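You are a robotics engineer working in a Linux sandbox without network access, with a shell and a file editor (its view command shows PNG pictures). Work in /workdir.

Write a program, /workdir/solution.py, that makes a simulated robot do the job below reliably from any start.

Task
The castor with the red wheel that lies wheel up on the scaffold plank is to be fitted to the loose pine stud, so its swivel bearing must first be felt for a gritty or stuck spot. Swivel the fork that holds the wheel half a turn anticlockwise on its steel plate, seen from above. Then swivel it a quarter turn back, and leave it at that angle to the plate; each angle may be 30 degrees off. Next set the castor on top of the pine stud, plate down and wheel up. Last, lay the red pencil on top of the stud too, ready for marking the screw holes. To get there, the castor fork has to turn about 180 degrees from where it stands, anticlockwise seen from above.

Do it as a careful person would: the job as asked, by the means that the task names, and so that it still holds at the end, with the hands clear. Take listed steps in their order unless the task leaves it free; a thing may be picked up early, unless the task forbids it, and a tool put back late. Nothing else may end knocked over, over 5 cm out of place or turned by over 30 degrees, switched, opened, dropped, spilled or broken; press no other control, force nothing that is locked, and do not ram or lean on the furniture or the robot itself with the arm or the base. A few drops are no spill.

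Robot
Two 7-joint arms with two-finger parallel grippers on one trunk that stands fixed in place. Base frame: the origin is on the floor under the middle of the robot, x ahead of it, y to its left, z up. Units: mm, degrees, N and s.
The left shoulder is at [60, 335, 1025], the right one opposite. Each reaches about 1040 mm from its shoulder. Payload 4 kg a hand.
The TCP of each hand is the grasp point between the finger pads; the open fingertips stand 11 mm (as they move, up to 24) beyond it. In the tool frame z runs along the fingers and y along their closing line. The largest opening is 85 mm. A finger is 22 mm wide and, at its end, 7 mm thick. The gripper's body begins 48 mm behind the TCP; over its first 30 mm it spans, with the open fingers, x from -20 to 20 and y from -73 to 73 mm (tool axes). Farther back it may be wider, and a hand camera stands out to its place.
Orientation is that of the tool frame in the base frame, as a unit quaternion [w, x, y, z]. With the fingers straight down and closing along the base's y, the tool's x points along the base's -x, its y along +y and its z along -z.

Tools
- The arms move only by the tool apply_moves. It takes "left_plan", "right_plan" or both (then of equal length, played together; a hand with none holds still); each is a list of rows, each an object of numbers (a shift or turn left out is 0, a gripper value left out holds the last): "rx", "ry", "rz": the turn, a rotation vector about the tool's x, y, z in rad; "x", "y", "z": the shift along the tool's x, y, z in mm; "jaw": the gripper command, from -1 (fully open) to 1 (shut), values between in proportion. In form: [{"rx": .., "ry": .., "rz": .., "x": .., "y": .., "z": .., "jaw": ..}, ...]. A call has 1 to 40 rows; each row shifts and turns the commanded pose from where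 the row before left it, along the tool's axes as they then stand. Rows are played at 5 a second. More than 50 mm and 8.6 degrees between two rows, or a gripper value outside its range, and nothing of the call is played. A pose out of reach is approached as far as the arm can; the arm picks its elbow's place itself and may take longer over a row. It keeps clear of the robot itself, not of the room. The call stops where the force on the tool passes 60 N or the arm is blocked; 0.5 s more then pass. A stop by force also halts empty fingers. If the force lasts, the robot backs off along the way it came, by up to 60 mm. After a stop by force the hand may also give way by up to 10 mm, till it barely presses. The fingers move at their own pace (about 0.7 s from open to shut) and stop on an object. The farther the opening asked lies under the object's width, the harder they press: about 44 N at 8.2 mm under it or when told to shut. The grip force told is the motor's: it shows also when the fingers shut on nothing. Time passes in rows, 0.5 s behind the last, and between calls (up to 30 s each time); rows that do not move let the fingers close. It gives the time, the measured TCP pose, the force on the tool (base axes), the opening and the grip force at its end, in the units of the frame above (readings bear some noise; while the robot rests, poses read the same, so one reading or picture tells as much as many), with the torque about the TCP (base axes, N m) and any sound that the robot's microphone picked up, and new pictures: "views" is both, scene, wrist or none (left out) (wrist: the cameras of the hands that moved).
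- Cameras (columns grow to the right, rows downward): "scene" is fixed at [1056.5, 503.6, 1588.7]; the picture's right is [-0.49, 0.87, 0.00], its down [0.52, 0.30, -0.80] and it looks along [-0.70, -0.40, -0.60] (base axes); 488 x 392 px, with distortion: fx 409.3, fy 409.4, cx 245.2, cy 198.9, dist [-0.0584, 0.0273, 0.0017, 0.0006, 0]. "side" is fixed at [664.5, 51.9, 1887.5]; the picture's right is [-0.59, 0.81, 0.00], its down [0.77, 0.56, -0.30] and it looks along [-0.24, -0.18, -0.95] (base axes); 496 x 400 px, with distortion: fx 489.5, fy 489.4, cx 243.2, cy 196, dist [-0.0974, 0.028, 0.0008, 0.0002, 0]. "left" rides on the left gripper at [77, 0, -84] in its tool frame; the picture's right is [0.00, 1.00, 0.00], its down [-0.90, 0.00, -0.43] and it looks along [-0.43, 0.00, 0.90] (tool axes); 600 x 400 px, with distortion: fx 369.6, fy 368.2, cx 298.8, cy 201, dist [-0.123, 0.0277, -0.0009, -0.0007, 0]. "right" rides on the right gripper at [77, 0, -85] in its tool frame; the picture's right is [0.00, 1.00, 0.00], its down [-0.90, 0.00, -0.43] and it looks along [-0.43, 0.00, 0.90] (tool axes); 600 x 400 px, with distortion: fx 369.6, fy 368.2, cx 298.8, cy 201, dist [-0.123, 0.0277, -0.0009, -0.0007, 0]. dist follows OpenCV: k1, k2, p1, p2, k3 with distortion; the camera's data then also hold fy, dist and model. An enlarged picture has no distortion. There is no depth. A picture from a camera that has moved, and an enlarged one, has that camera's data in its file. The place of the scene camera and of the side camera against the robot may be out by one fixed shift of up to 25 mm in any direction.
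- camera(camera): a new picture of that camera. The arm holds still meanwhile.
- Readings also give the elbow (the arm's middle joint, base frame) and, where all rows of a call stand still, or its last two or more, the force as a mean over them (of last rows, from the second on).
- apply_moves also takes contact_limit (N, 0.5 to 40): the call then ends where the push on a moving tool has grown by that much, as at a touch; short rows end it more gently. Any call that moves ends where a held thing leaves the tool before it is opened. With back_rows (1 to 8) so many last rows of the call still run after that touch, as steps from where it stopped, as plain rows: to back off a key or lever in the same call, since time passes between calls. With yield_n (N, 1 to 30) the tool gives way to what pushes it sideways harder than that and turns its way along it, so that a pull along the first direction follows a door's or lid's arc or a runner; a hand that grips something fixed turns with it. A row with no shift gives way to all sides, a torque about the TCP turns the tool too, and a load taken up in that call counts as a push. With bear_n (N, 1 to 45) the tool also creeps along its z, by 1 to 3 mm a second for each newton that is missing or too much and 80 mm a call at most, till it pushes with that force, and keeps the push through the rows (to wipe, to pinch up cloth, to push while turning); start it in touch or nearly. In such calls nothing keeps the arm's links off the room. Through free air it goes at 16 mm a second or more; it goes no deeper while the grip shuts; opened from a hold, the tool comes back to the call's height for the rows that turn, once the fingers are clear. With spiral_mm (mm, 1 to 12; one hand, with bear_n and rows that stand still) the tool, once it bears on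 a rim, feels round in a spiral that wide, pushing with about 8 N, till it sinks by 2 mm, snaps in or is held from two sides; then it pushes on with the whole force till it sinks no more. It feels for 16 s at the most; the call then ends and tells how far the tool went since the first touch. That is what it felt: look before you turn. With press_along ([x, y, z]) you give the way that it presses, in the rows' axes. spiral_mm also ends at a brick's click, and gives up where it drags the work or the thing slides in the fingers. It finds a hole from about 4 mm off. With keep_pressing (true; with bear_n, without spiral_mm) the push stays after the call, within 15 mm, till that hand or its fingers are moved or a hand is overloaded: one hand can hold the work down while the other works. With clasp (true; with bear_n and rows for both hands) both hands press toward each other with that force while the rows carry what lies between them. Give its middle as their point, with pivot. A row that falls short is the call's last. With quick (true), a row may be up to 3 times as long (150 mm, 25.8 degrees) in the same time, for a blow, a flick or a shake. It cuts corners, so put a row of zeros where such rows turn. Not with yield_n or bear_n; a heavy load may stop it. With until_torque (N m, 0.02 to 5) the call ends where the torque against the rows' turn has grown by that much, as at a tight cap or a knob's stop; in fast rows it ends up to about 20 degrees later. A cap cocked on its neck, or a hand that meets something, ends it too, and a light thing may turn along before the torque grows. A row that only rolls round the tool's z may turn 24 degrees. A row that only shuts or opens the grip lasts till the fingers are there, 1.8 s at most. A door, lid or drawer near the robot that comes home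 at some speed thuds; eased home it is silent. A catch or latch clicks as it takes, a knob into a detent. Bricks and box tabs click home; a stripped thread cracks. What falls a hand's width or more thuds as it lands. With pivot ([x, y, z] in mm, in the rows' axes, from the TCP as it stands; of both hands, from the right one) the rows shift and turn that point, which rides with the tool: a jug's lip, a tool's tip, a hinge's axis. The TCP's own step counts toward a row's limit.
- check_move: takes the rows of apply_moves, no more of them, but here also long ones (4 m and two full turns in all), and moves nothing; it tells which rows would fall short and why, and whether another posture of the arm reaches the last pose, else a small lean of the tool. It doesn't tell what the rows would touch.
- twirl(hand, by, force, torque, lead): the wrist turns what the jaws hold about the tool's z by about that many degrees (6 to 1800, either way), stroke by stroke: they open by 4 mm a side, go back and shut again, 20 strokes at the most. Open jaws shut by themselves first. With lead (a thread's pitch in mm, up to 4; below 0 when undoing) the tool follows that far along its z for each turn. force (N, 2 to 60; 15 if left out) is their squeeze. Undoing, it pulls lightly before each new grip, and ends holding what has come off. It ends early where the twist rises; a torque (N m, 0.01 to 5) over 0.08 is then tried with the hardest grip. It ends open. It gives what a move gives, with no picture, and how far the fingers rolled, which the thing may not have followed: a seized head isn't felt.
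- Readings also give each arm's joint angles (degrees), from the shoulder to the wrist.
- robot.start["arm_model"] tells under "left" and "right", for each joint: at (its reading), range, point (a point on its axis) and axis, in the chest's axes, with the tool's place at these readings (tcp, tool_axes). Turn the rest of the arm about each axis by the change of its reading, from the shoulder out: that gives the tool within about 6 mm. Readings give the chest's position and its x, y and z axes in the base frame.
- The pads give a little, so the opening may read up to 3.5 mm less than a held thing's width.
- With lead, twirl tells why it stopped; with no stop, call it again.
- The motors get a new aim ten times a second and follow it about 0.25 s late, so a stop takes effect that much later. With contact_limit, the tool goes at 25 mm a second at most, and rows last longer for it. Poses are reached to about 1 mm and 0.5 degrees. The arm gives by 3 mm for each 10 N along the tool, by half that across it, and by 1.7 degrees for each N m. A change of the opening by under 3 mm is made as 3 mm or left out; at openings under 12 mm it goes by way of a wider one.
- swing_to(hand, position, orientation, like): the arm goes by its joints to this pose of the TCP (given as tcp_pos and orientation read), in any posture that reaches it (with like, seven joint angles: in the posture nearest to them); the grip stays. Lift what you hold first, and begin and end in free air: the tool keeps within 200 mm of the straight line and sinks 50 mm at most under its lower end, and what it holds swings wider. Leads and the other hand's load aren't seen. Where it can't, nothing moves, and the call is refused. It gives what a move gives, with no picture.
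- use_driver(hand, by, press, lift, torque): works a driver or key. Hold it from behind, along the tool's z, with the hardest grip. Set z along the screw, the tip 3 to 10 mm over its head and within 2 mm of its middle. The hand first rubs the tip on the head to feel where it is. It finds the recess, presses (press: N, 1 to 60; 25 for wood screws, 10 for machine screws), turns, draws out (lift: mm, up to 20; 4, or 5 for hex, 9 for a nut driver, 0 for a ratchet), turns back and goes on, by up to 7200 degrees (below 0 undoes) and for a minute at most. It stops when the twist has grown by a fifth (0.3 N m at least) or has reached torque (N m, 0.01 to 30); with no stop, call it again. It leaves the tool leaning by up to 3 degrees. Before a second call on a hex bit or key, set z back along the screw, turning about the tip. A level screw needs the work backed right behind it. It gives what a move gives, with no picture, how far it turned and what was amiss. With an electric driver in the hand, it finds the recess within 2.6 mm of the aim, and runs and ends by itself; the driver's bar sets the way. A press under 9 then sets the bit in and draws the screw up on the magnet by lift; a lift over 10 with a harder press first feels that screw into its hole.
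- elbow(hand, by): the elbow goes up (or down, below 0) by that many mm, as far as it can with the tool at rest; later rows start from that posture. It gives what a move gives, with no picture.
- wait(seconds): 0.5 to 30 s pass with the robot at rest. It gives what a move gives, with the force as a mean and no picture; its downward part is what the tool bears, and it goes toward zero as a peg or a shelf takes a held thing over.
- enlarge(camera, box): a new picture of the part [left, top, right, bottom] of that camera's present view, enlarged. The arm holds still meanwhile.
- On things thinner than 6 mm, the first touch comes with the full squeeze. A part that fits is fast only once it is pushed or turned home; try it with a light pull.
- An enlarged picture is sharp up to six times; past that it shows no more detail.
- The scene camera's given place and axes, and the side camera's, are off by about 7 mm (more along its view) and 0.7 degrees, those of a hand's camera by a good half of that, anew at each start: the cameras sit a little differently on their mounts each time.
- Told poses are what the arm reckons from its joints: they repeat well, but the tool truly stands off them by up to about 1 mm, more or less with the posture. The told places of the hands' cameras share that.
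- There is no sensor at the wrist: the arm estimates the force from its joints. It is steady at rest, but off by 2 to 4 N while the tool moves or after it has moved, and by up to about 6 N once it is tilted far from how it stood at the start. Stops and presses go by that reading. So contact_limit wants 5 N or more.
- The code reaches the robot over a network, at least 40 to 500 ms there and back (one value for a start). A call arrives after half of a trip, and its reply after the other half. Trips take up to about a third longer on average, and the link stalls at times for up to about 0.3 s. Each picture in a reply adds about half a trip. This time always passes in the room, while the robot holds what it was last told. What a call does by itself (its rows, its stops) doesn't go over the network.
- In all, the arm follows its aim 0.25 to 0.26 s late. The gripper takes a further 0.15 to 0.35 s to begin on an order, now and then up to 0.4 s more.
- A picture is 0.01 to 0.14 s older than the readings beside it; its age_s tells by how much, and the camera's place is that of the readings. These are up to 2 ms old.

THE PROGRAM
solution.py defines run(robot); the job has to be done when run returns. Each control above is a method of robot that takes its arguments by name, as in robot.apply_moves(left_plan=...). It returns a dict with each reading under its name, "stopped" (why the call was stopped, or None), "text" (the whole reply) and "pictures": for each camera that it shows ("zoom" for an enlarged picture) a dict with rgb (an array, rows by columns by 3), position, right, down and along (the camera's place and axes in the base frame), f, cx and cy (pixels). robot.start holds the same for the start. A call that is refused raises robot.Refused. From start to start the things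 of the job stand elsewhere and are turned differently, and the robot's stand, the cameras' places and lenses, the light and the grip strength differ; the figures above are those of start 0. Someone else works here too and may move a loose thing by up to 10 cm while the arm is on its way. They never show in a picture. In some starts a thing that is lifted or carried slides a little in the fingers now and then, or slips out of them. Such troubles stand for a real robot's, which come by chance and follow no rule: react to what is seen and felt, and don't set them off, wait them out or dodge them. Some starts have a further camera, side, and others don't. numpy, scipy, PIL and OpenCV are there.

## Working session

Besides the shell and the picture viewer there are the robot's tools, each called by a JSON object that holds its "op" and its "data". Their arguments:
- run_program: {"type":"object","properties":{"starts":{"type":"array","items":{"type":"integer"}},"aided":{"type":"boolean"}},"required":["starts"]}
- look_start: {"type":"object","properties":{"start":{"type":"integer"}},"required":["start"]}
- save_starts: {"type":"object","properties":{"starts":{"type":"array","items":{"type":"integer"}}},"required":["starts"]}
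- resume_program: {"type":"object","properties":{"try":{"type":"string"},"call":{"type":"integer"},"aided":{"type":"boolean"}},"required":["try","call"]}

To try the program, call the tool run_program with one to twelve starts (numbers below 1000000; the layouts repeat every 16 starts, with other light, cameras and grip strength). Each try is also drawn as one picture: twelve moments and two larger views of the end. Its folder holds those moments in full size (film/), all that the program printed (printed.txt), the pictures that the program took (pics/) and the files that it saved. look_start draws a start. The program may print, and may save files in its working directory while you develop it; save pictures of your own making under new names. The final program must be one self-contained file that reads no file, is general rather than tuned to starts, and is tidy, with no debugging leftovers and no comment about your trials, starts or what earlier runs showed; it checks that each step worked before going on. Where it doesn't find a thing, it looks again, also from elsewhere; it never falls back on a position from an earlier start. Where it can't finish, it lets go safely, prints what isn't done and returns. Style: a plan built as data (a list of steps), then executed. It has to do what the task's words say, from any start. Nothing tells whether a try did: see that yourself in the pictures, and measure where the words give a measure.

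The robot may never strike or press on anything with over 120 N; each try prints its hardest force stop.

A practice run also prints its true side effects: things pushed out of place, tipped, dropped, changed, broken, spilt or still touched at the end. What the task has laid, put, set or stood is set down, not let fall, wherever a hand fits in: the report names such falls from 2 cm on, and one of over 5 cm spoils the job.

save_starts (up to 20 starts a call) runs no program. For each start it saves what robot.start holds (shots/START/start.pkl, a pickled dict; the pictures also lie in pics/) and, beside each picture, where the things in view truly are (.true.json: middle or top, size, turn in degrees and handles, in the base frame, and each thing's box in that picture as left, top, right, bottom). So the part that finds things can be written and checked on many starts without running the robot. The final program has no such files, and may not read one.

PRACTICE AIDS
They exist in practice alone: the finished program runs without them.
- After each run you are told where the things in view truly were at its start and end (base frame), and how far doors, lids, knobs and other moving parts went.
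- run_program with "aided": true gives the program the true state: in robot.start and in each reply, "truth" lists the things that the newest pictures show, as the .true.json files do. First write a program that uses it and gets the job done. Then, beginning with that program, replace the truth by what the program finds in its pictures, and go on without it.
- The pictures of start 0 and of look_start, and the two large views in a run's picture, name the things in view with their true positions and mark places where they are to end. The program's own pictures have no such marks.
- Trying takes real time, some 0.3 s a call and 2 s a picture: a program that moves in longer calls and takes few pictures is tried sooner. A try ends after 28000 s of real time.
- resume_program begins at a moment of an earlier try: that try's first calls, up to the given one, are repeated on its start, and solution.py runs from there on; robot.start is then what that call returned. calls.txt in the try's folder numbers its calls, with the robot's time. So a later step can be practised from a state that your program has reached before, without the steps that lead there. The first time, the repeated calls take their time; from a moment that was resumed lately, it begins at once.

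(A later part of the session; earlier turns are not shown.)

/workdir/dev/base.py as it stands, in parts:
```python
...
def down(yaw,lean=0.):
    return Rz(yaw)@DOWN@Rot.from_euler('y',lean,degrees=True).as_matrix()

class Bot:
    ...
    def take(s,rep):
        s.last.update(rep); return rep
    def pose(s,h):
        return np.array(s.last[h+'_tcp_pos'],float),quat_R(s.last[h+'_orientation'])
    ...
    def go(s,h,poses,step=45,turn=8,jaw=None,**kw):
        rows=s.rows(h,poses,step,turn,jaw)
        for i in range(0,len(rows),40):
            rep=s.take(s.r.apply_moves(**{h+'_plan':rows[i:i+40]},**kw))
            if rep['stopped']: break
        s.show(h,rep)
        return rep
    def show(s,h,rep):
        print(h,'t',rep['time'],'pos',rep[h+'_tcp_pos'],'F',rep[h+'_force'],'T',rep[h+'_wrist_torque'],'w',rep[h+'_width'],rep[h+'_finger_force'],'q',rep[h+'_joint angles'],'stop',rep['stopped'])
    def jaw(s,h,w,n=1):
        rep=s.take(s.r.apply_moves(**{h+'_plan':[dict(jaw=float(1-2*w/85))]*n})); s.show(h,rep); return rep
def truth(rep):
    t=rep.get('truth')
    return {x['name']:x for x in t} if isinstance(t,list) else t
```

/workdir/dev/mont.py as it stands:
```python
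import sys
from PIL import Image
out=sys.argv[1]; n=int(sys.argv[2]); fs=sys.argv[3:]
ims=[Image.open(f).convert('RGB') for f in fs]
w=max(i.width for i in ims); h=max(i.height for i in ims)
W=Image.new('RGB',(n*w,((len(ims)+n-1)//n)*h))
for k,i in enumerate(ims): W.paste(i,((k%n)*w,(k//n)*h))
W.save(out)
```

{"op": "run_program", "data": {"starts": [9,1,3], "aided": true}}

```text
start 9: the program ran to its end; ended at 22 s after 11 calls; force stops 0; side effects: none; picture: runs/003_start9/film.png
truly, at the start (base frame, mm): castor fork middle [514.0, 80.0, 886.0], turned to -0.0 degrees (shut 0.0, open 360.0); swivel castor middle [520.0, 80.0, 864.0], turned 180.0 degrees; pine stud middle [530.0, -80.0, 879.0], turned -178.0 degrees; carpenter pencil middle [497.0, -220.0, 864.0], turned 180.0 degrees; castor wheel middle [502.0, 80.0, 912.0], turned to -0.0 degrees (shut 0.0, open 360.0); battery pack middle [626.0, -596.0, 896.0], turned -80.0 degrees; impact driver middle [517.0, -626.0, 891.0], turned -80.0 degrees
truly, at the end (base frame, mm): castor fork middle [520.0, 74.0, 886.0], turned to 87.1 degrees (shut 0.0, open 360.0); swivel castor middle [520.0, 80.0, 864.0], turned -177.0 degrees; pine stud middle [530.0, -80.0, 879.0], turned -178.0 degrees; carpenter pencil middle [497.0, -220.0, 864.0], turned 180.0 degrees; castor wheel middle [520.0, 62.0, 912.0], turned to 0.2 degrees (shut 0.0, open 360.0); impact driver middle [517.0, -626.0, 891.0], turned -80.0 degrees; impact driver direction switch middle [495.0, -630.0, 887.0], slid to -0.0 (shut 0.0, open 7.0); impact driver trigger middle [517.0, -646.0, 891.0], slid to -0.0 (shut 0.0, open 8.0); battery pack middle [626.0, -596.0, 896.0], turned -80.0 degrees
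truly, parts that move: castor fork turns from 0 (shut) to 360 (open) degrees: -0 at the start, -0.2 to 175.8 on the way, 87.1 at the end; castor wheel turns from 0 (shut) to 360 (open) degrees: -0 at the start, -0 to 0.2 on the way, 0.2 at the end; impact driver direction switch slides from 0 (shut) to 7 (open) mm: -0 at the start, -0 to -0 on the way, -0 at the end; impact driver trigger slides from 0 (shut) to 8 (open) mm: -0 at the start, -0 to -0 on the way, -0 at the end
right t 1.4 pos [420.1, -350.2, 1100.4] F [0.0, 1.3, 0.0] T [-0.14, 0.04, 0.2] w 85.3 0.1 q [-49.7, 12.7, -57.5, 88.2, 10.5, 84.7, 172.1] stop None
left t 2.6 pos [520.4, 79.9, 1009.6] F [-0.9, -0.3, -0.2] T [-0.13, -0.17, 0.02] w 85.3 0.2 q [16.1, 33.0, -22.3, 70.5, 12.1, 78.8, 142.7] stop None
  >> above plate [520.0, 80.0, 864.0] 180.0 0 fork -0.0 wheel -0.0
left t 4.2 pos [519.8, 80.4, 912.3] F [-1.3, 0.2, 1.0] T [-0.01, -0.26, 0.07] w 68.3 0.0 q [15.8, 37.7, -21.7, 81.3, 14.5, 63.9, 140.3] stop None
  >> down plate [520.0, 80.0, 864.0] 180.0 0 fork -0.0 wheel -0.0
left t 6.5 pos [519.8, 80.4, 912.5] F [-0.7, 0.4, 1.3] T [-0.05, -0.2, 0.08] w 38.1 27.0 q [15.8, 37.7, -21.7, 81.3, 14.5, 63.9, 140.3] stop None
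  >> grip plate [520.0, 81.0, 864.0] -180.0 0 fork -0.2 wheel 0.0
left t 9.6 pos [519.9, 80.3, 912.5] F [-0.9, -0.7, 0.7] T [-0.06, -0.15, 0.09] w 38.1 27.5 q [25.0, 35.8, -5.7, 81.8, 3.8, 62.7, 88.1] stop None
  >> 60 plate [520.0, 81.0, 864.0] -177.0 0 fork 57.8 wheel 0.1
left t 12.6 pos [520.5, 79.9, 912.1] F [0.6, -0.3, 3.7] T [-0.01, -0.02, 0.05] w 38.1 27.5 q [34.2, 35.6, 9.8, 82.2, -6.4, 62.7, 36.9] stop None
  >> 120 plate [520.0, 81.0, 864.0] -176.0 0 fork 115.7 wheel 0.2
left t 15.6 pos [519.6, 80.4, 912.4] F [-0.2, -1.4, 3.8] T [0.14, -0.09, 0.08] w 38.1 27.3 q [42.4, 36.5, 23.9, 82.8, -15.6, 63.9, -15.9] stop None
  >> 180 plate [519.0, 81.0, 864.0] -176.0 0 fork 175.8 wheel 0.2
left t 18.8 pos [519.7, 79.3, 912.4] F [-1.1, 0.1, 3.3] T [-0.1, 0.04, 0.05] w 38.1 27.8 q [28.9, 35.4, 0.8, 82.3, -0.6, 62.0, 62.3] stop None
  >> 90 plate [520.0, 80.0, 864.0] -177.0 0 fork 87.2 wheel 0.2
left t 20.6 pos [519.8, 79.4, 911.4] F [-0.5, -0.1, 1.1] T [-0.02, -0.03, 0.09] w 70.4 0.1 q [28.8, 35.5, 0.7, 82.3, -0.6, 62.0, 62.3] stop None
left t 21.8 pos [519.8, 79.7, 1009.8] F [-1.0, -1.6, -0.3] T [0.16, -0.15, 0.11] w 70.4 0.1 q [30.0, 30.7, 2.6, 71.6, -1.2, 77.6, 62.3] stop None
  >> end plate [520.0, 80.0, 864.0] -177.0 0 fork 87.1 wheel 0.2

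start 1: the program ran to its end; ended at 27 s after 11 calls; force stops 0; side effects: none; picture: runs/003_start1/film.png
truly, at the start (base frame, mm): castor fork middle [514.0, 130.0, 886.0], turned to -0.0 degrees (shut 0.0, open 360.0); swivel castor middle [520.0, 130.0, 864.0], turned 180.0 degrees; pine stud middle [530.0, -30.0, 879.0], turned -178.0 degrees; carpenter pencil middle [645.0, -181.0, 864.0], turned 28.0 degrees; castor wheel middle [502.0, 130.0, 912.0], turned to -0.0 degrees (shut 0.0, open 360.0); impact driver middle [517.0, -576.0, 891.0], turned -80.0 degrees; impact driver direction switch middle [495.0, -580.0, 887.0], slid to -0.0 (shut 0.0, open 7.0)
truly, at the end (base frame, mm): castor fork middle [521.0, 123.0, 886.0], turned to 75.2 degrees (shut 0.0, open 360.0); swivel castor middle [521.0, 130.0, 864.0], turned -165.0 degrees; pine stud middle [530.0, -30.0, 879.0], turned -178.0 degrees; carpenter pencil middle [645.0, -181.0, 864.0], turned 28.0 degrees; castor wheel middle [521.0, 112.0, 912.0], turned to -0.0 degrees (shut 0.0, open 360.0); impact driver middle [517.0, -576.0, 891.0], turned -80.0 degrees; impact driver direction switch middle [495.0, -580.0, 887.0], slid to -0.0 (shut 0.0, open 7.0); impact driver trigger middle [517.0, -596.0, 891.0], slid to -0.0 (shut 0.0, open 8.0); battery pack middle [626.0, -546.0, 896.0], turned -80.0 degrees
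truly, parts that move: castor fork turns from 0 (shut) to 360 (open) degrees: -0 at the start, -0 to 161.2 on the way, 75.2 at the end; castor wheel turns from 0 (shut) to 360 (open) degrees: -0 at the start, -0 to -0 on the way, -0 at the end; impact driver direction switch slides from 0 (shut) to 7 (open) mm: -0 at the start, -0 to -0 on the way, -0 at the end; impact driver trigger slides from 0 (shut) to 8 (open) mm: -0 at the start, -0 to -0 on the way, -0 at the end
right t 1.5 pos [420.4, -350.4, 1099.9] F [0.1, -1.0, 0.3] T [0.05, -0.09, -0.05] w 85.1 0.2 q [-56.1, 16.6, -69.2, 88.1, 15.4, 85.8, 166.6] stop None
left t 3.6 pos [519.9, 130.9, 1010.6] F [-0.3, 1.3, 0.6] T [-0.1, -0.06, 0.12] w 85.1 0.1 q [7.0, 30.6, -27.7, 75.6, 14.0, 77.2, 145.6] stop None
  >> above plate [520.0, 130.0, 864.0] 180.0 0 fork -0.0 wheel -0.0
left t 6.4 pos [519.9, 128.5, 911.5] F [-0.3, 0.8, 0.2] T [-0.08, -0.04, 0.06] w 68.5 0.1 q [7.5, 36.0, -26.5, 86.0, 17.2, 62.0, 142.4] stop None
  >> down plate [520.0, 130.0, 864.0] 180.0 0 fork -0.0 wheel -0.0
left t 9.0 pos [519.9, 129.4, 912.1] F [-0.7, 1.0, -0.1] T [-0.04, -0.05, 0.05] w 38.1 25.0 q [7.4, 35.9, -26.5, 86.1, 17.3, 62.1, 142.4] stop None
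  >> grip plate [520.0, 129.0, 864.0] -180.0 0 fork -0.0 wheel -0.0
left t 12.6 pos [520.1, 129.9, 912.0] F [-0.5, 1.7, 0.9] T [-0.18, -0.02, -0.01] w 38.1 24.5 q [17.0, 33.6, -10.3, 86.5, 6.5, 60.5, 90.8] stop None
  >> 60 plate [521.0, 130.0, 864.0] -174.0 0 fork 54.6 wheel 0.0
left t 15.9 pos [520.0, 130.0, 911.8] F [-0.2, 0.8, 0.5] T [0.04, -0.05, -0.05] w 38.1 25.2 q [25.8, 33.0, 3.9, 86.9, -2.5, 60.3, 39.0] stop None
  >> 120 plate [521.0, 130.0, 864.0] -165.0 0 fork 104.9 wheel 0.0
left t 19.2 pos [519.9, 129.7, 911.8] F [-0.9, 1.1, 0.8] T [-0.13, -0.2, -0.08] w 38.1 23.9 q [35.7, 33.6, 19.8, 87.4, -12.4, 61.2, -12.9] stop None
  >> 180 plate [521.0, 130.0, 864.0] -161.0 0 fork 161.2 wheel 0.0
left t 22.5 pos [520.1, 129.9, 911.9] F [0.1, 1.1, 0.5] T [0.06, 0.17, -0.03] w 38.1 24.8 q [21.6, 33.1, -2.7, 86.7, 1.7, 60.2, 65.2] stop None
  >> 90 plate [521.0, 129.0, 864.0] -165.0 0 fork 75.1 wheel 0.0
left t 24.4 pos [520.0, 129.9, 911.9] F [0.1, 0.9, 0.5] T [-0.1, -0.01, -0.04] w 70.4 0.1 q [21.7, 33.1, -2.7, 86.7, 1.6, 60.3, 65.1] stop None
left t 26.5 pos [519.2, 130.1, 1009.2] F [0.9, 1.0, 1.6] T [-0.18, 0.1, 0.07] w 70.4 0.1 q [21.4, 27.7, -3.3, 76.9, 1.7, 75.1, 65.0] stop None
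  >> end plate [521.0, 130.0, 864.0] -165.0 0 fork 75.2 wheel -0.0

start 3: the program ran to its end; ended at 23 s after 11 calls; force stops 0; side effects: none; picture: runs/003_start3/film.png
truly, at the start (base frame, mm): castor fork middle [514.0, 80.0, 886.0], turned to -0.0 degrees (shut 0.0, open 360.0); swivel castor middle [520.0, 80.0, 864.0], turned -180.0 degrees; pine stud middle [530.0, -80.0, 879.0], turned -178.0 degrees; carpenter pencil middle [627.0, -219.0, 864.0], turned 171.0 degrees; castor wheel middle [502.0, 80.0, 912.0], turned to -0.0 degrees (shut 0.0, open 360.0)
truly, at the end (base frame, mm): castor fork middle [519.0, 74.0, 886.0], turned to 89.5 degrees (shut 0.0, open 360.0); swivel castor middle [519.0, 80.0, 864.0], turned -179.0 degrees; pine stud middle [530.0, -80.0, 879.0], turned -178.0 degrees; carpenter pencil middle [627.0, -219.0, 864.0], turned 171.0 degrees; castor wheel middle [519.0, 62.0, 912.0], turned to -0.0 degrees (shut 0.0, open 360.0); impact driver middle [517.0, -625.0, 891.0], turned -80.0 degrees; impact driver direction switch middle [495.0, -629.0, 887.0], slid to -0.0 (shut 0.0, open 7.0); impact driver trigger middle [517.0, -646.0, 891.0], slid to -0.0 (shut 0.0, open 8.0); battery pack middle [626.0, -595.0, 896.0], turned -80.0 degrees
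truly, parts that move: castor fork turns from 0 (shut) to 360 (open) degrees: -0 at the start, -0 to 179.3 on the way, 89.5 at the end; castor wheel turns from 0 (shut) to 360 (open) degrees: -0 at the start, -0 to -0 on the way, -0 at the end; impact driver direction switch slides from 0 (shut) to 7 (open) mm: -0 at the start, -0 to -0 on the way, -0 at the end; impact driver trigger slides from 0 (shut) to 8 (open) mm: -0 at the start, -0 to -0 on the way, -0 at the end
right t 1.4 pos [420.7, -350.9, 1100.3] F [0.7, 1.3, -0.2] T [-0.34, 0.31, -0.05] w 85.2 0.1 q [-51.6, 13.6, -60.4, 88.1, 11.6, 85.0, 170.8] stop None
left t 3.3 pos [520.0, 80.5, 1010.6] F [0.3, 0.2, 0.1] T [-0.02, 0.03, 0.13] w 85.2 0.0 q [11.2, 34.4, -31.7, 70.4, 17.6, 79.7, 138.5] stop None
  >> above plate [520.0, 80.0, 864.0] -180.0 0 fork -0.0 wheel -0.0
left t 4.9 pos [520.0, 79.3, 912.3] F [-0.1, -0.1, 2.1] T [-0.02, -0.03, 0.09] w 68.5 0.1 q [11.3, 39.3, -30.3, 81.1, 20.7, 65.0, 135.4] stop None
  >> down plate [520.0, 80.0, 864.0] -180.0 0 fork -0.0 wheel -0.0
left t 7.4 pos [520.1, 79.4, 912.4] F [-0.6, 1.4, 5.1] T [-0.11, -0.03, 0.11] w 38.0 27.7 q [11.3, 39.3, -30.3, 81.1, 20.7, 65.1, 135.4] stop None
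  >> grip plate [520.0, 79.0, 864.0] 180.0 0 fork 0.3 wheel 0.0
left t 10.5 pos [520.6, 80.2, 912.6] F [0.8, 0.3, 3.5] T [0.04, 0.03, 0.02] w 38.0 27.9 q [19.1, 36.8, -15.8, 81.5, 10.5, 63.1, 83.5] stop None
  >> 60 plate [520.0, 80.0, 864.0] -179.0 0 fork 58.4 wheel 0.0
left t 13.5 pos [519.4, 80.1, 912.8] F [-0.4, -0.2, 4.1] T [-0.17, -0.11, 0.14] w 38.0 27.2 q [28.4, 35.4, 0.3, 82.3, -0.4, 62.1, 31.8] stop None
  >> 120 plate [519.0, 80.0, 864.0] -178.0 0 fork 118.3 wheel 0.0
left t 16.6 pos [520.5, 80.3, 912.3] F [0.4, 2.9, 7.0] T [-0.31, 0.02, 0.19] w 38.0 27.9 q [37.1, 35.9, 14.9, 82.1, -9.7, 63.3, -20.7] stop None
  >> 180 plate [519.0, 80.0, 864.0] -179.0 0 fork 179.3 wheel -0.0
left t 19.6 pos [519.5, 79.4, 912.3] F [-0.8, 1.9, 6.9] T [-0.18, 0.16, 0.14] w 38.0 27.5 q [23.9, 36.0, -7.6, 81.8, 4.9, 62.6, 57.5] stop None
  >> 90 plate [519.0, 80.0, 864.0] -179.0 0 fork 89.5 wheel -0.0
left t 21.8 pos [519.3, 79.5, 912.2] F [0.6, 1.1, 0.6] T [-0.12, 0.13, 0.12] w 70.5 0.0 q [23.9, 35.9, -7.6, 81.9, 5.0, 62.5, 57.5] stop None
left t 23.0 pos [520.2, 79.7, 1007.7] F [0.8, 1.4, 0.7] T [-0.07, 0.09, 0.2] w 70.5 0.0 q [23.5, 31.4, -8.6, 71.4, 4.5, 77.4, 58.5] stop None
  >> end plate [519.0, 80.0, 864.0] -179.0 0 fork 89.5 wheel -0.0
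```

```bash
cd /workdir; ls runs/003_start1/pics runs/003_start1/film; python3 dev/mont.py /tmp/m.png 3 $(ls runs/003_start1/pics/*_left.png | tail -8 | sed -n '1p;3p;4p;6p;7p;8p')
```

```text
runs/003_start1/film:
00_0s.png
01_0s.png
02_6s.png
03_6s.png
04_13s.png
05_13s.png
06_19s.png
07_19s.png
08_24s.png
09_24s.png
10_27s.png
11_27s.png

runs/003_start1/pics:
000_left.json
000_left.png
000_right.json
000_right.png
000_scene.json
000_scene.png
000_side.json
000_side.png
002_left.json
002_left.png
003_left.json
003_left.png
006_left.json
006_left.png
007_left.json
007_left.png
009_left.json
009_left.png
010_left.json
010_left.png
012_left.json
012_left.png
015_left.json
015_left.png
```

View /tmp/m.png

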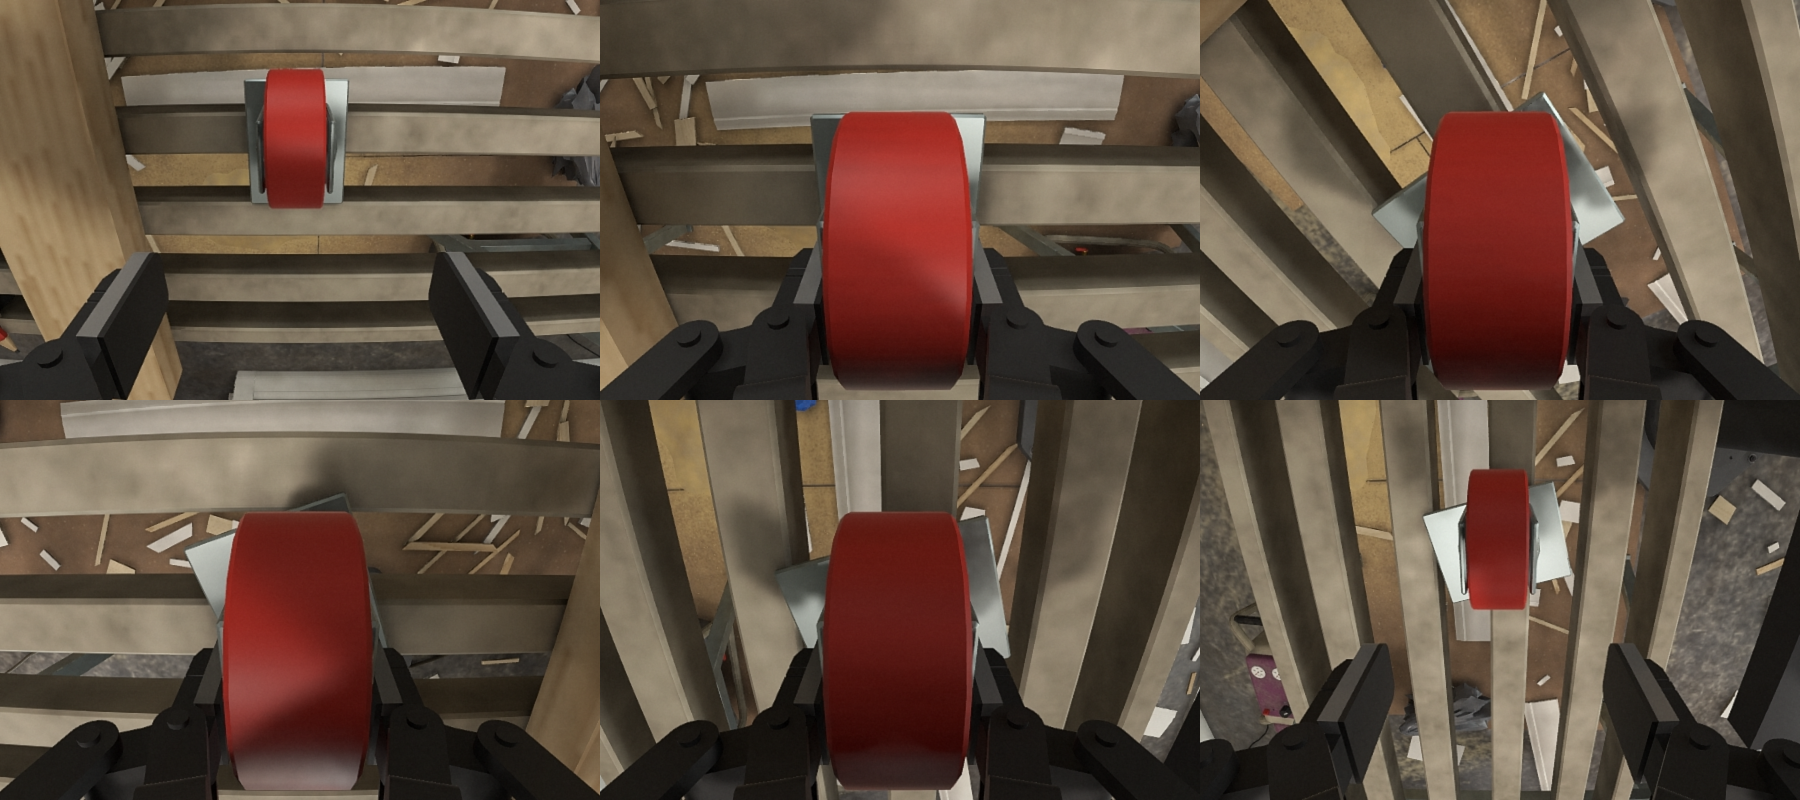

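View /workdir/runs/003_start1/film.png

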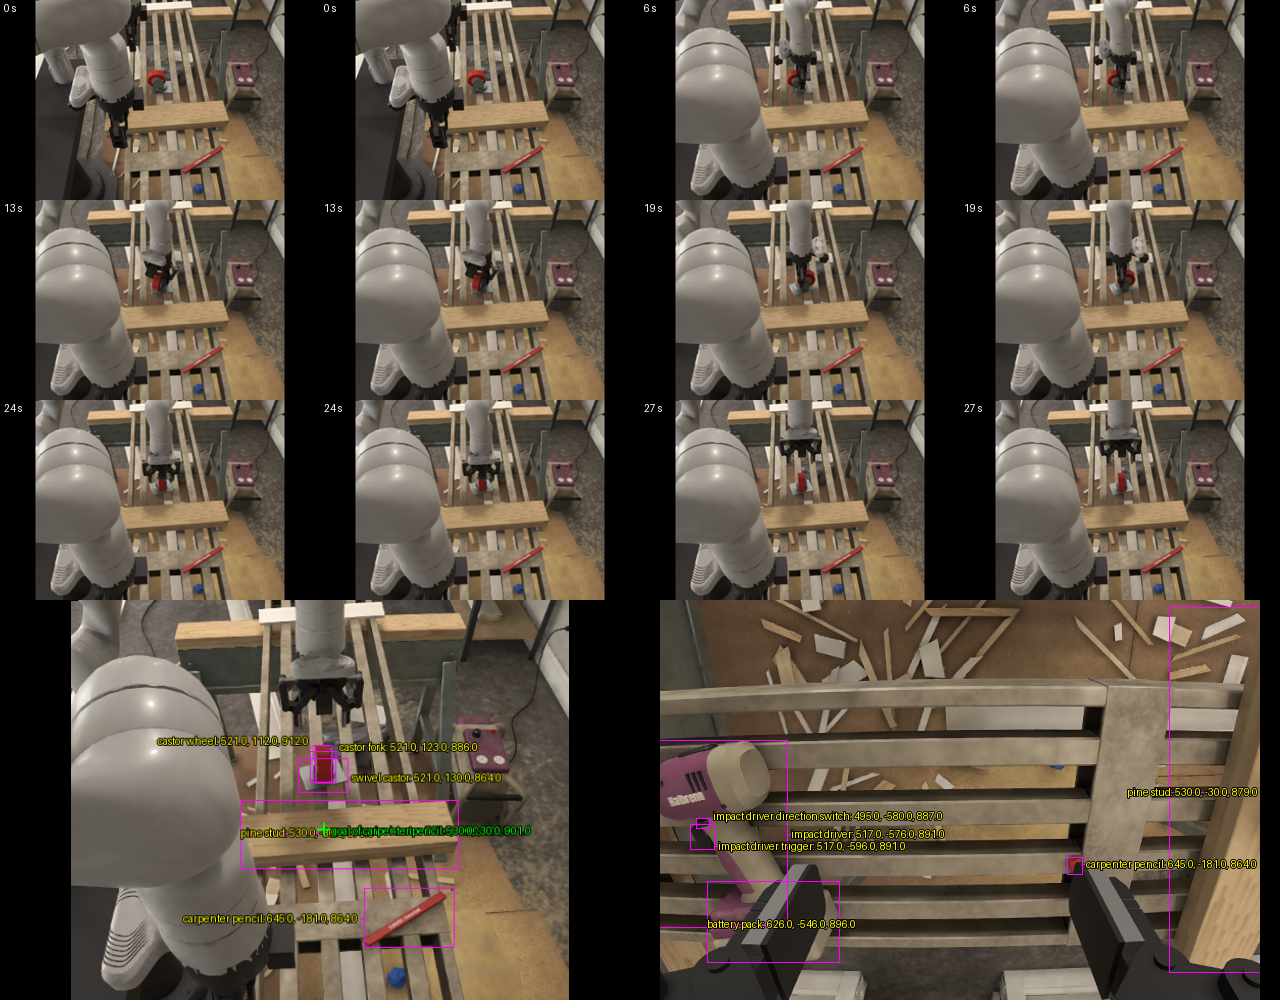

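```bash
cd /workdir; cat > dev/p3.py <<'E'
def st(rep,tag):
    t=truth(rep)
    if 'swivel castor' in t:
        print('  >>',tag,'plate',t['swivel castor']['centre'],t['swivel castor']['yaw'],t['swivel castor']['tilt'],'fork',t['castor fork']['now'],'wheel',t['castor wheel']['now'])
def extra(rep):
    print('   TXT',[l for l in rep['text'].split('\n') if not l.startswith(('left_','right_','chest','time'))], [k for k in rep if not k.startswith(('left_','right_','chest','time'))])
def run(robot):
    b=Bot(robot)
    T=truth(robot.start)
    c=np.array(T['castor fork']['pivot'])+[4,0,0]
    r=robot.check_move(left_plan=[dict(x=-100),dict(rz=-3.0),dict(rz=-1.0)]); print(r)
    r=robot.check_move(left_plan=[dict(x=-100),dict(rz=3.0),dict(x=500)]); print(r)
    b.go('right',[((420,-350,1100),down(0))])
    for i in range(3):
        b.show('right',b.take(robot.apply_moves(right_plan=[dict(x=0.)])))
    for i in range(3):
        b.show('right',b.take(robot.apply_moves(right_plan=[dict(y=45.)])))
    b.show('right',b.take(robot.wait(seconds=1)))
    b.go('right',[((420,-350,1100),down(0))])
    rep=b.go('left',[((c[0],c[1],1010),down(0))],views='wrist'); st(rep,'above')
    rep=b.go('left',[((c[0],c[1],914),down(0))],step=20,jaw=-0.6,contact_limit=8); extra(rep)
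    rep=b.jaw('left',0,1); extra(rep)
    st(robot.camera(camera='left'),'grip')
    rep=b.take(robot.apply_moves(left_plan=[dict(x=0.)]*5,bear_n=12)); b.show('left',rep); extra(rep)
    for n,a in [(24,-7.5),(12,7.5)]:
        rep=b.take(robot.apply_moves(left_plan=[dict(rz=float(np.radians(a)))]*n,bear_n=12,views='wrist')); b.show('left',rep); extra(rep); st(rep,a*n)
    p,R=b.pose('left')
    rep=b.go('left',[(p+[0,0,58],R)],step=15,views='wrist'); st(rep,'lift'); extra(rep)
    s=np.array(T['pine stud']['centre'])
    rep=b.go('left',[((s[0]+40,s[1],p[2]+58),R)],step=25,views='wrist'); st(rep,'carry'); extra(rep)
    rep=b.go('left',[((s[0]+40,s[1],p[2]+28),R)],step=3,contact_limit=7,views='wrist'); st(rep,'set'); extra(rep)
    b.jaw('left',70,1)
    p,R=b.pose('left')
    rep=b.go('left',[(p+[0,0,80],R)],views='wrist'); st(rep,'end')
E
cat dev/base.py dev/p3.py > solution.py
```

```text
(no output)
```

{"op": "run_program", "data": {"starts": [1], "aided": true}}

```text
start 1: the program ran to its end; ended at 42 s after 23 calls; force stops 0; side effects: none; picture: runs/004_start1/film.png
truly, at the start (base frame, mm): castor fork middle [514.0, 130.0, 886.0], turned to -0.0 degrees (shut 0.0, open 360.0); swivel castor middle [520.0, 130.0, 864.0], turned 180.0 degrees; pine stud middle [530.0, -30.0, 879.0], turned -178.0 degrees; carpenter pencil middle [645.0, -181.0, 864.0], turned 28.0 degrees; castor wheel middle [502.0, 130.0, 912.0], turned to -0.0 degrees (shut 0.0, open 360.0); impact driver middle [517.0, -576.0, 891.0], turned -80.0 degrees; impact driver direction switch middle [495.0, -580.0, 887.0], slid to -0.0 (shut 0.0, open 7.0)
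truly, at the end (base frame, mm): castor fork middle [572.0, -40.0, 925.0], turned to 90.9 degrees (shut 0.0, open 360.0); swivel castor middle [572.0, -34.0, 903.0], turned 179.0 degrees; pine stud middle [530.0, -30.0, 879.0], turned -178.0 degrees; carpenter pencil middle [645.0, -181.0, 864.0], turned 28.0 degrees; castor wheel middle [572.0, -52.0, 951.0], turned to -0.8 degrees (shut 0.0, open 360.0); impact driver middle [517.0, -576.0, 891.0], turned -80.0 degrees; impact driver direction switch middle [495.0, -580.0, 887.0], slid to -0.0 (shut 0.0, open 7.0); impact driver trigger middle [517.0, -596.0, 891.0], slid to -0.0 (shut 0.0, open 8.0); battery pack middle [626.0, -546.0, 896.0], turned -80.0 degrees
truly, parts that move: castor fork turns from 0 (shut) to 360 (open) degrees: -0 at the start, -0.1 to 179.9 on the way, 90.9 at the end; castor wheel turns from 0 (shut) to 360 (open) degrees: -0 at the start, -0.8 to -0 on the way, -0.8 at the end; impact driver direction switch slides from 0 (shut) to 7 (open) mm: -0 at the start, -0 to -0 on the way, -0 at the end; impact driver trigger slides from 0 (shut) to 8 (open) mm: -0 at the start, -0 to -0 on the way, -0 at the end
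86.5, -11.0, 61.1, -14.0] stop None
   TXT ["left joints allow a turn about the tool's z of: [250.0, -200.0]"] ['stopped', 'text', "left joints allow a turn about the tool's z of", 'truth', 'pictures']
  >> -180.0 plate [529.0, 127.0, 864.0] 180.0 0 fork 179.9 wheel -0.8
left t 32.2 pos [526.9, 130.3, 912.7] F [1.2, 3.7, 11.2] T [-0.14, -0.47, 0.14] w 38.1 25.6 q [18.5, 33.8, -7.1, 85.7, 4.5, 60.5, 62.9] stop None
   TXT ["left joints allow a turn about the tool's z of: [160.0, -290.0]"] ['stopped', 'text', "left joints allow a turn about the tool's z of", 'truth', 'pictures']
  >> 90.0 plate [528.0, 127.0, 864.0] 180.0 0 fork 90.8 wheel -0.8
left t 33.9 pos [524.4, 129.9, 963.7] F [-0.8, 1.6, -3.2] T [-0.09, -0.14, -0.08] w 38.1 24.7 q [18.5, 30.7, -7.7, 80.8, 4.2, 68.7, 63.0] stop None
  >> lift plate [525.0, 126.0, 915.0] 180.0 0 fork 90.4 wheel -0.8
   TXT ["left joints allow a turn about the tool's z of: [150.0, -290.0]"] ['stopped', 'text', "left joints allow a turn about the tool's z of", 'truth', 'pictures']
left t 36.2 pos [569.4, -30.9, 970.5] F [-0.6, 1.7, -2.3] T [-0.06, -0.01, 0.07] w 38.1 24.4 q [32.5, 48.0, -7.4, 47.2, 5.6, 85.0, 51.7] stop None
  >> carry plate [570.0, -35.0, 922.0] 180.0 0 fork 90.4 wheel -0.8
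   TXT ["left joints allow a turn about the tool's z of: [140.0, -250.0]"] ['stopped', 'text', "left joints allow a turn about the tool's z of", 'truth', 'pictures']
left t 39.0 pos [570.7, -30.0, 951.8] F [0.8, 1.2, -1.6] T [-0.26, 0.19, 0.03] w 38.1 25.4 q [31.9, 47.9, -7.7, 50.9, 5.6, 80.8, 51.7] stop stopped in row 10 (left hand): the force on the tool changed by as much as was asked; the commanded pose now lies on the row's line, as far along as the tool got
  >> set plate [572.0, -34.0, 903.0] 180.0 0 fork 90.8 wheel -0.7
   TXT ["left joints allow a turn about the tool's z of: [140.0, -250.0]", "stopped in row 10 (left hand): the force on the tool changed by as much as was asked; the commanded pose now lies on the row's line, as far along as the tool got"] ['stopped', 'text', "left joints allow a turn about the tool's z of", 'stopped in row 10 (left hand)', 'truth', 'pictures']
left t 40.7 pos [570.8, -30.1, 952.0] F [0.3, 1.0, 0.4] T [-0.22, 0.12, 0.04] w 70.4 0.1 q [32.0, 47.9, -7.7, 50.9, 5.7, 80.8, 51.7] stop None
left t 41.9 pos [569.9, -30.2, 1031.6] F [0.0, 0.7, -0.8] T [-0.04, -0.1, -0.05] w 70.4 0.0 q [32.7, 47.3, -7.8, 37.5, 5.6, 94.7, 52.4] stop None
  >> end plate [572.0, -34.0, 903.0] 179.0 0 fork 90.9 wheel -0.8
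```

```bash
cd /workdir; head -32 runs/004_start1/printed.txt | cut -c1-900;  python3 dev/mont.py /tmp/m.png 3 $(ls runs/004_start1/pics/*_left.png | tail -6)
```

```text
{'stopped': None, 'text': 'every row is in reach', 'every row is in reach': '', 'truth': [{'name': 'castor fork', 'centre': [514.0, 130.0, 886.0], 'moves': 'turns', 'axis': [0.0, 0.0, 1.0], 'pivot': [520.0, 130.0, 871.0], 'now': -0.0, 'shut_open': [0.0, 360.0]}, {'name': 'swivel castor', 'centre': [520.0, 130.0, 864.0], 'size': [84.0, 64.0, 10.0], 'yaw': 180.0, 'tilt': 0, 'foot_top_z': [859.0, 869.0]}, {'name': 'pine stud', 'centre': [530.0, -30.0, 879.0], 'size': [420.0, 89.0, 38.0], 'yaw': -178.0, 'tilt': 0, 'foot_top_z': [860.0, 898.0]}, {'name': 'carpenter pencil', 'centre': [645.0, -181.0, 864.0], 'size': [175.0, 14.0, 7.0], 'yaw': 28.0, 'tilt': 0, 'foot_top_z': [860.0, 867.0]}, {'name': 'castor wheel', 'centre': [502.0, 130.0, 912.0], 'moves': 'turns', 'axis': [0.0, -1.0, 0.0], 'pivot': [502.0, 130.0, 912.0], 'now': -0.0, 'shut_open': [0.0, 360.0]}, {'name': 'impact driver', 'centr
{'stopped': None, 'text': 'left hand would fall short: row 2, 3 (row 2: joint 6, 7 at its end (1 is at the shoulder); short by 2.0 mm and 109.0 degrees; no clear posture reaches the last pose from here)', 'left hand would fall short': 'row 2, 3 (row 2: joint 6, 7 at its end (1 is at the shoulder); short by 2.0 mm and 109.0 degrees; no clear posture reaches the last pose from here)', 'truth': [{'name': 'castor fork', 'centre': [514.0, 130.0, 886.0], 'moves': 'turns', 'axis': [0.0, 0.0, 1.0], 'pivot': [520.0, 130.0, 871.0], 'now': -0.0, 'shut_open': [0.0, 360.0]}, {'name': 'swivel castor', 'centre': [520.0, 130.0, 864.0], 'size': [84.0, 64.0, 10.0], 'yaw': 180.0, 'tilt': 0, 'foot_top_z': [859.0, 869.0]}, {'name': 'pine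 stud', 'centre': [530.0, -30.0, 879.0], 'size': [420.0, 89.0, 38.0], 'yaw': -178.0, 'tilt': 0, 'foot_top_z': [860.0, 898.0]}, {'name': 'carpenter pencil', 'centre': [645.0, 
right t 2.2 pos [420.2, -350.4, 1100.0] F [0.0, -2.0, -0.6] T [0.04, -0.14, 0.13] w 85.1 0.2 q [-56.2, 16.6, -69.2, 88.1, 15.3, 85.8, 166.6] stop None
right t 3.1 pos [420.3, -349.9, 1099.8] F [0.5, -2.5, 0.4] T [0.12, -0.06, 0.16] w 85.1 0.0 q [-55.8, 16.6, -69.1, 88.1, 15.5, 85.9, 166.3] stop None
right t 4.1 pos [420.5, -349.7, 1099.6] F [0.5, -2.5, 0.4] T [0.11, -0.09, 0.16] w 85.1 0.1 q [-55.8, 16.6, -69.1, 88.1, 15.5, 85.9, 166.3] stop None
right t 5.1 pos [420.5, -349.8, 1099.6] F [0.5, -2.5, 0.4] T [0.11, -0.05, 0.17] w 85.1 0.1 q [-55.8, 16.6, -69.1, 88.1, 15.5, 85.9, 166.3] stop None
right t 6.1 pos [420.5, -304.9, 1099.6] F [1.5, -1.5, 0.6] T [0.04, 0.1, 0.03] w 85.1 0.1 q [-48.2, 16.5, -68.6, 88.1, 15.5, 85.9, 159.2] stop None
right t 7.0 pos [420.2, -259.1, 1100.4] F [0.6, -2.6, 0.2] T [0.33, -0.01, -0.05] w 85.1 0.2 q [-39.4, 17.4, -67.7, 87.0, 16.2, 86.4, 151.5] stop None
right t 8.0 pos [420.1, -214.8, 1099.7] F [-0.4, -2.2, 0.2] T [0.2, -0.47, -0.18] w 85.1 0.2 q [-30.0, 19.1, -66.3, 85.3, 17.6, 87.0, 143.7] stop None
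right t 9.8 pos [420.2, -214.9, 1099.8] F [0.8, -0.9, -1.0] T [0.09, -0.25, -0.15] w 85.1 0.2 q [-30.3, 19.0, -66.4, 85.4, 17.4, 86.8, 144.0] stop None
right t 11.4 pos [420.7, -350.5, 1100.3] F [0.5, -1.9, -1.1] T [0.13, 0.2, -0.14] w 85.1 0.0 q [-55.7, 16.4, -68.4, 88.0, 15.0, 85.8, 167.0] stop None
left t 13.6 pos [524.2, 130.7, 1010.6] F [-1.1, 2.1, -0.6] T [-0.18, -0.26, 0.0] w 85.1 0.1 q [7.1, 31.1, -27.6, 74.7, 14.2, 77.5, 145.8] stop None
  >> above plate [520.0, 130.0, 864.0] 180.0 0 fork -0.0 wheel -0.0
left t 18.3 pos [523.3, 130.1, 913.8] F [-0.6, 1.6, -0.2] T [-0.01, -0.08, 0.06] w 68.5 0.1 q [7.3, 36.2, -26.5, 85.2, 17.2, 62.7, 142.8] stop None
   TXT ["left joints allow a turn about the tool's z of: [70.0, -360.0]"] ['stopped', 'text', "left joints allow a turn about the tool's z of", 'truth', 'pictures']
left t 21.1 pos [523.5, 130.1, 914.3] F [-0.9, 2.2, 1.7] T [-0.08, -0.18, 0.02] w 38.1 24.7 q [7.3, 36.1, -26.5, 85.2, 17.2, 62.7, 142.9] stop None
   TXT ["left joints allow a turn about the tool's z of: [70.0, -360.0]"] ['stopped', 'text', "left joints allow a turn about the tool's z of", 'truth', 'pictures']
  >> grip plate [520.0, 130.0, 864.0] -180.0 0 fork -0.1 wheel 0.0
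left t 23.3 pos [523.6, 129.9, 914.2] F [-2.8, 4.5, 12.0] T [-0.38, 0.15, 0.08] w 38.1 24.7 q [7.3, 36.1, -26.5, 85.3, 17.3, 62.6, 142.8] stop None
   TXT ["left joints allow a turn about the tool's z of: [70.0, -360.0]"] ['stopped', 'text', "left joints allow a turn about the tool's z of", 'truth', 'pictures']
left t 28.9 pos [523.9, 126.9, 913.0] F [-4.7, -1.0, 12.6] T [-0.12, -0.38, 0.11] w 38.1 24.8 q [33.8, 33.7, 17.0, 86.5, -11.0, 61.1, -14.0] stop None
   TXT ["left joints allow a turn about the tool's z of: [250.0, -200.0]"] ['stopped', 'text', "left joints allow a turn about the tool's z of", 'truth', 'pictures']
  >> -180.0 plate [529.0, 127.0, 864.0] 180.0 0 fork 179.9 wheel -0.8
left t 32.2 pos [526.9, 130.3, 912.7] F [1.2, 3.7, 11.2] T [-0.14, -0.47, 0.14] w 38.1 25.6 q [18.5, 33.8, -7.1, 85.7, 4.5, 60.5, 62.9] stop None
   TXT ["left joints allow a turn about the tool's z of: [160.0, -290.0]"] ['stopped', 'text', "left joints allow a turn about the tool's z of", 'truth', 'pictures']
  >> 90.0 plate [528.0, 127.0, 864.0] 180.0 0 fork 90.8 wheel -0.8
left t 33.9 pos [524.4, 129.9, 963.7] F [-0.8, 1.6, -3.2] T [-0.09, -0.14, -0.08] w 38.1 24.7 q [18.5, 30.7, -7.7, 80.8, 4.2, 68.7, 63.0] stop None
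  >> lift plate [525.0, 126.0, 915.0] 180.0 0 fork 90.4 wheel -0.8
   TXT ["left joints allow a turn about the tool's z of: [150.0, -290.0]"] ['stopped', 'text', "left joints allow a turn about the tool's z of", 'truth', 'pictures']
left t 36.2 pos [569.4, -30.9, 970.5] F [-0.6, 1.7, -2.3] T [-0.06, -0.01, 0.07] w 38.1 24.4 q [32.5, 48.0, -7.4, 47.2, 5.6, 85.0, 51.7] stop None
  >> carry plate [570.0, -35.0, 922.0] 180.0 0 fork 90.4 wheel -0.8
   TXT ["left joints allow a turn about the tool's z of: [140.0, -250.0]"] ['stopped', 'text', "left joints allow a turn about the tool's z of", 'truth', 'pictures']
```

View /tmp/m.png

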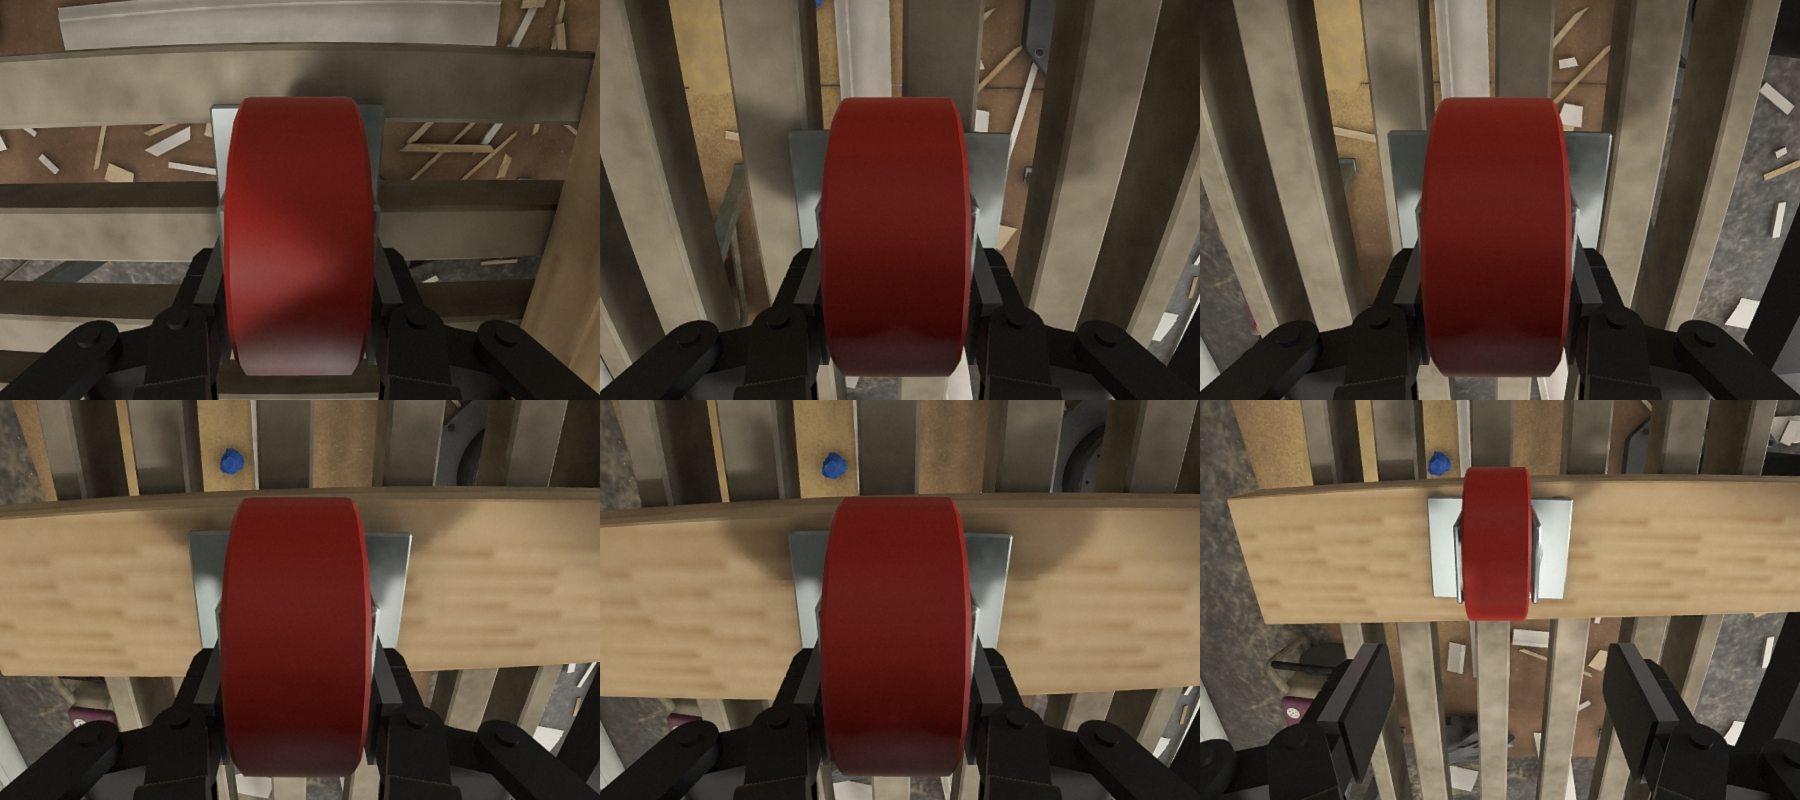

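```bash
cd /workdir; df -h . | tail -1; cat > dev/p4.py <<'E'
LOG=[]
def keep(rep,tag):
    for c,p in rep['pictures'].items():
        q={k:v for k,v in p.items() if k!='rgb'}
        q['png']=cv2.imencode('.png',p['rgb'])[1].tobytes()
        q['cam']=c; q['tag']=tag; q['truth']=truth(rep)
        if c in('left','right'):
            for k in('tcp_pos','orientation','width'): q[k]=rep.get(c+'_'+k)
        LOG.append(q)
    pickle.dump(LOG,open('log.pkl','wb'))
    return truth(rep)
def run(robot):
    b=Bot(robot)
    rng=np.random.default_rng(int(abs(robot.start['left_tcp_pos'][0]*10)))
    T=keep(robot.start,'start')
    yaw={'left':0. if robot.start['left_joint angles'][6]>0 else 360.,'right':360.}
    def go(h,p,y,tag=None,**kw):
        p0,_=b.pose(h); n=max(1,int(np.ceil(abs(y-yaw[h])/90)))
        poses=[(p0+(np.array(p)-p0)*k/n,down(yaw[h]+(y-yaw[h])*k/n)) for k in range(1,n+1)]
        if tag: poses.append(poses[-1]); kw['views']='wrist'
        rep=b.go(h,poses,**kw); yaw[h]=y
        if rep['stopped']: print('STOP',tag,rep['stopped'])
        if tag: T.update(keep(rep,tag))
        return rep
    def look(h,p,y,height,back,tag):
        d=np.array([np.cos(np.radians(y)),np.sin(np.radians(y)),0])
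        return go(h,np.array([p[0],p[1],860+height])-back*d,y,tag)
    S=lambda:np.array(T['pine stud']['centre'])
    C=lambda:np.array(T['castor fork']['pivot'])
    P=lambda:np.array(T['carpenter pencil']['centre'])
    h='left' if C()[1]>100 else 'right' if C()[1]<0 else rng.choice(['left','right'])
    h=str(h); o='right' if h=='left' else 'left'
    park={'left':((350,430,1130),30),'right':((350,-430,1130),330)}
    go(o,*park[o],tag='park')
    y0=0 if h=='left' else 360; sg=1 if h=='left' else -1
    go(h,(380,S()[1]+rng.uniform(-40,40),1130),y0,'survey')
    g=0 if h=='left' else 180
    look(h,C(),y0,200,60,'castor far')
    look(h,C(),y0+sg*45,140,20,'castor 45')
    look(h,C(),y0+sg*rng.uniform(70,120),140,20,'castor 90')
    look(h,C(),g,140,0,'castor 0')
    c=C()
    go(h,(c[0],c[1],914),g,'castor between',step=20,jaw=-0.8)
    b.jaw(h,0)
    b.take(robot.apply_moves(**{h+'_plan':[dict(x=0.)]*4},bear_n=12))
    for n,a in [(8,-7.5),(16,-7.5),(12,7.5)]:
        rep=b.take(robot.apply_moves(**{h+'_plan':[dict(rz=float(np.radians(a)))]*n},bear_n=12,views='wrist')); yaw[h]-=a*n; b.show(h,rep); T.update(keep(rep,'grip'))
    p,R=b.pose(h)
    go(h,p+[0,0,60],yaw[h],'lift',step=15)
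    s=S()
    go(h,(s[0]+60,s[1],p[2]+55),yaw[h],'carry',step=25)
    go(h,(s[0]+60,s[1],p[2]+28),yaw[h],step=3,contact_limit=6)
    b.jaw(h,75)
    p,R=b.pose(h)
    go(h,p+[0,0,85],yaw[h],'castor placed')
    look(h,C(),y0+sg*40,180,30,'castor placed 2')
    if h=='left': go(h,*park[h])
    h='right'
    look(h,P(),355,220,90,'pencil far')
    py=(T['carpenter pencil']['yaw']-190)%180+190
    if py<200: py+=180
    look(h,P(),py,150,40,'pencil near')
    py=(T['carpenter pencil']['yaw']-200)%180+200
    p=P()
    go(h,(p[0],p[1],915),py,'pencil hover',jaw=0.15)
    go(h,(p[0],p[1],875),py,'pencil touch',step=4,contact_limit=6)
    q,R=b.pose(h); print('touch at',q)
    go(h,q+[0,0,4],py)
    b.jaw(h,0)
    go(h,q+[0,0,64],py,'pencil lift',step=15)
    s=S()
    go(h,(s[0]-90,s[1],q[2]+60),362,'pencil carry',step=25)
    go(h,(s[0]-90,s[1],q[2]+30),362,step=3,contact_limit=6)
    b.jaw(h,35)
    q,R=b.pose(h)
    go(h,q+[0,0,110],362,'pencil placed')
    go(h,(380,s[1],1130),360,'final')
    keep(robot.camera(camera='scene'),'final')
E
cat dev/base.py dev/p4.py > solution.py
```

```text
/dev/vda        252G  1.5G   80G   2% /
```

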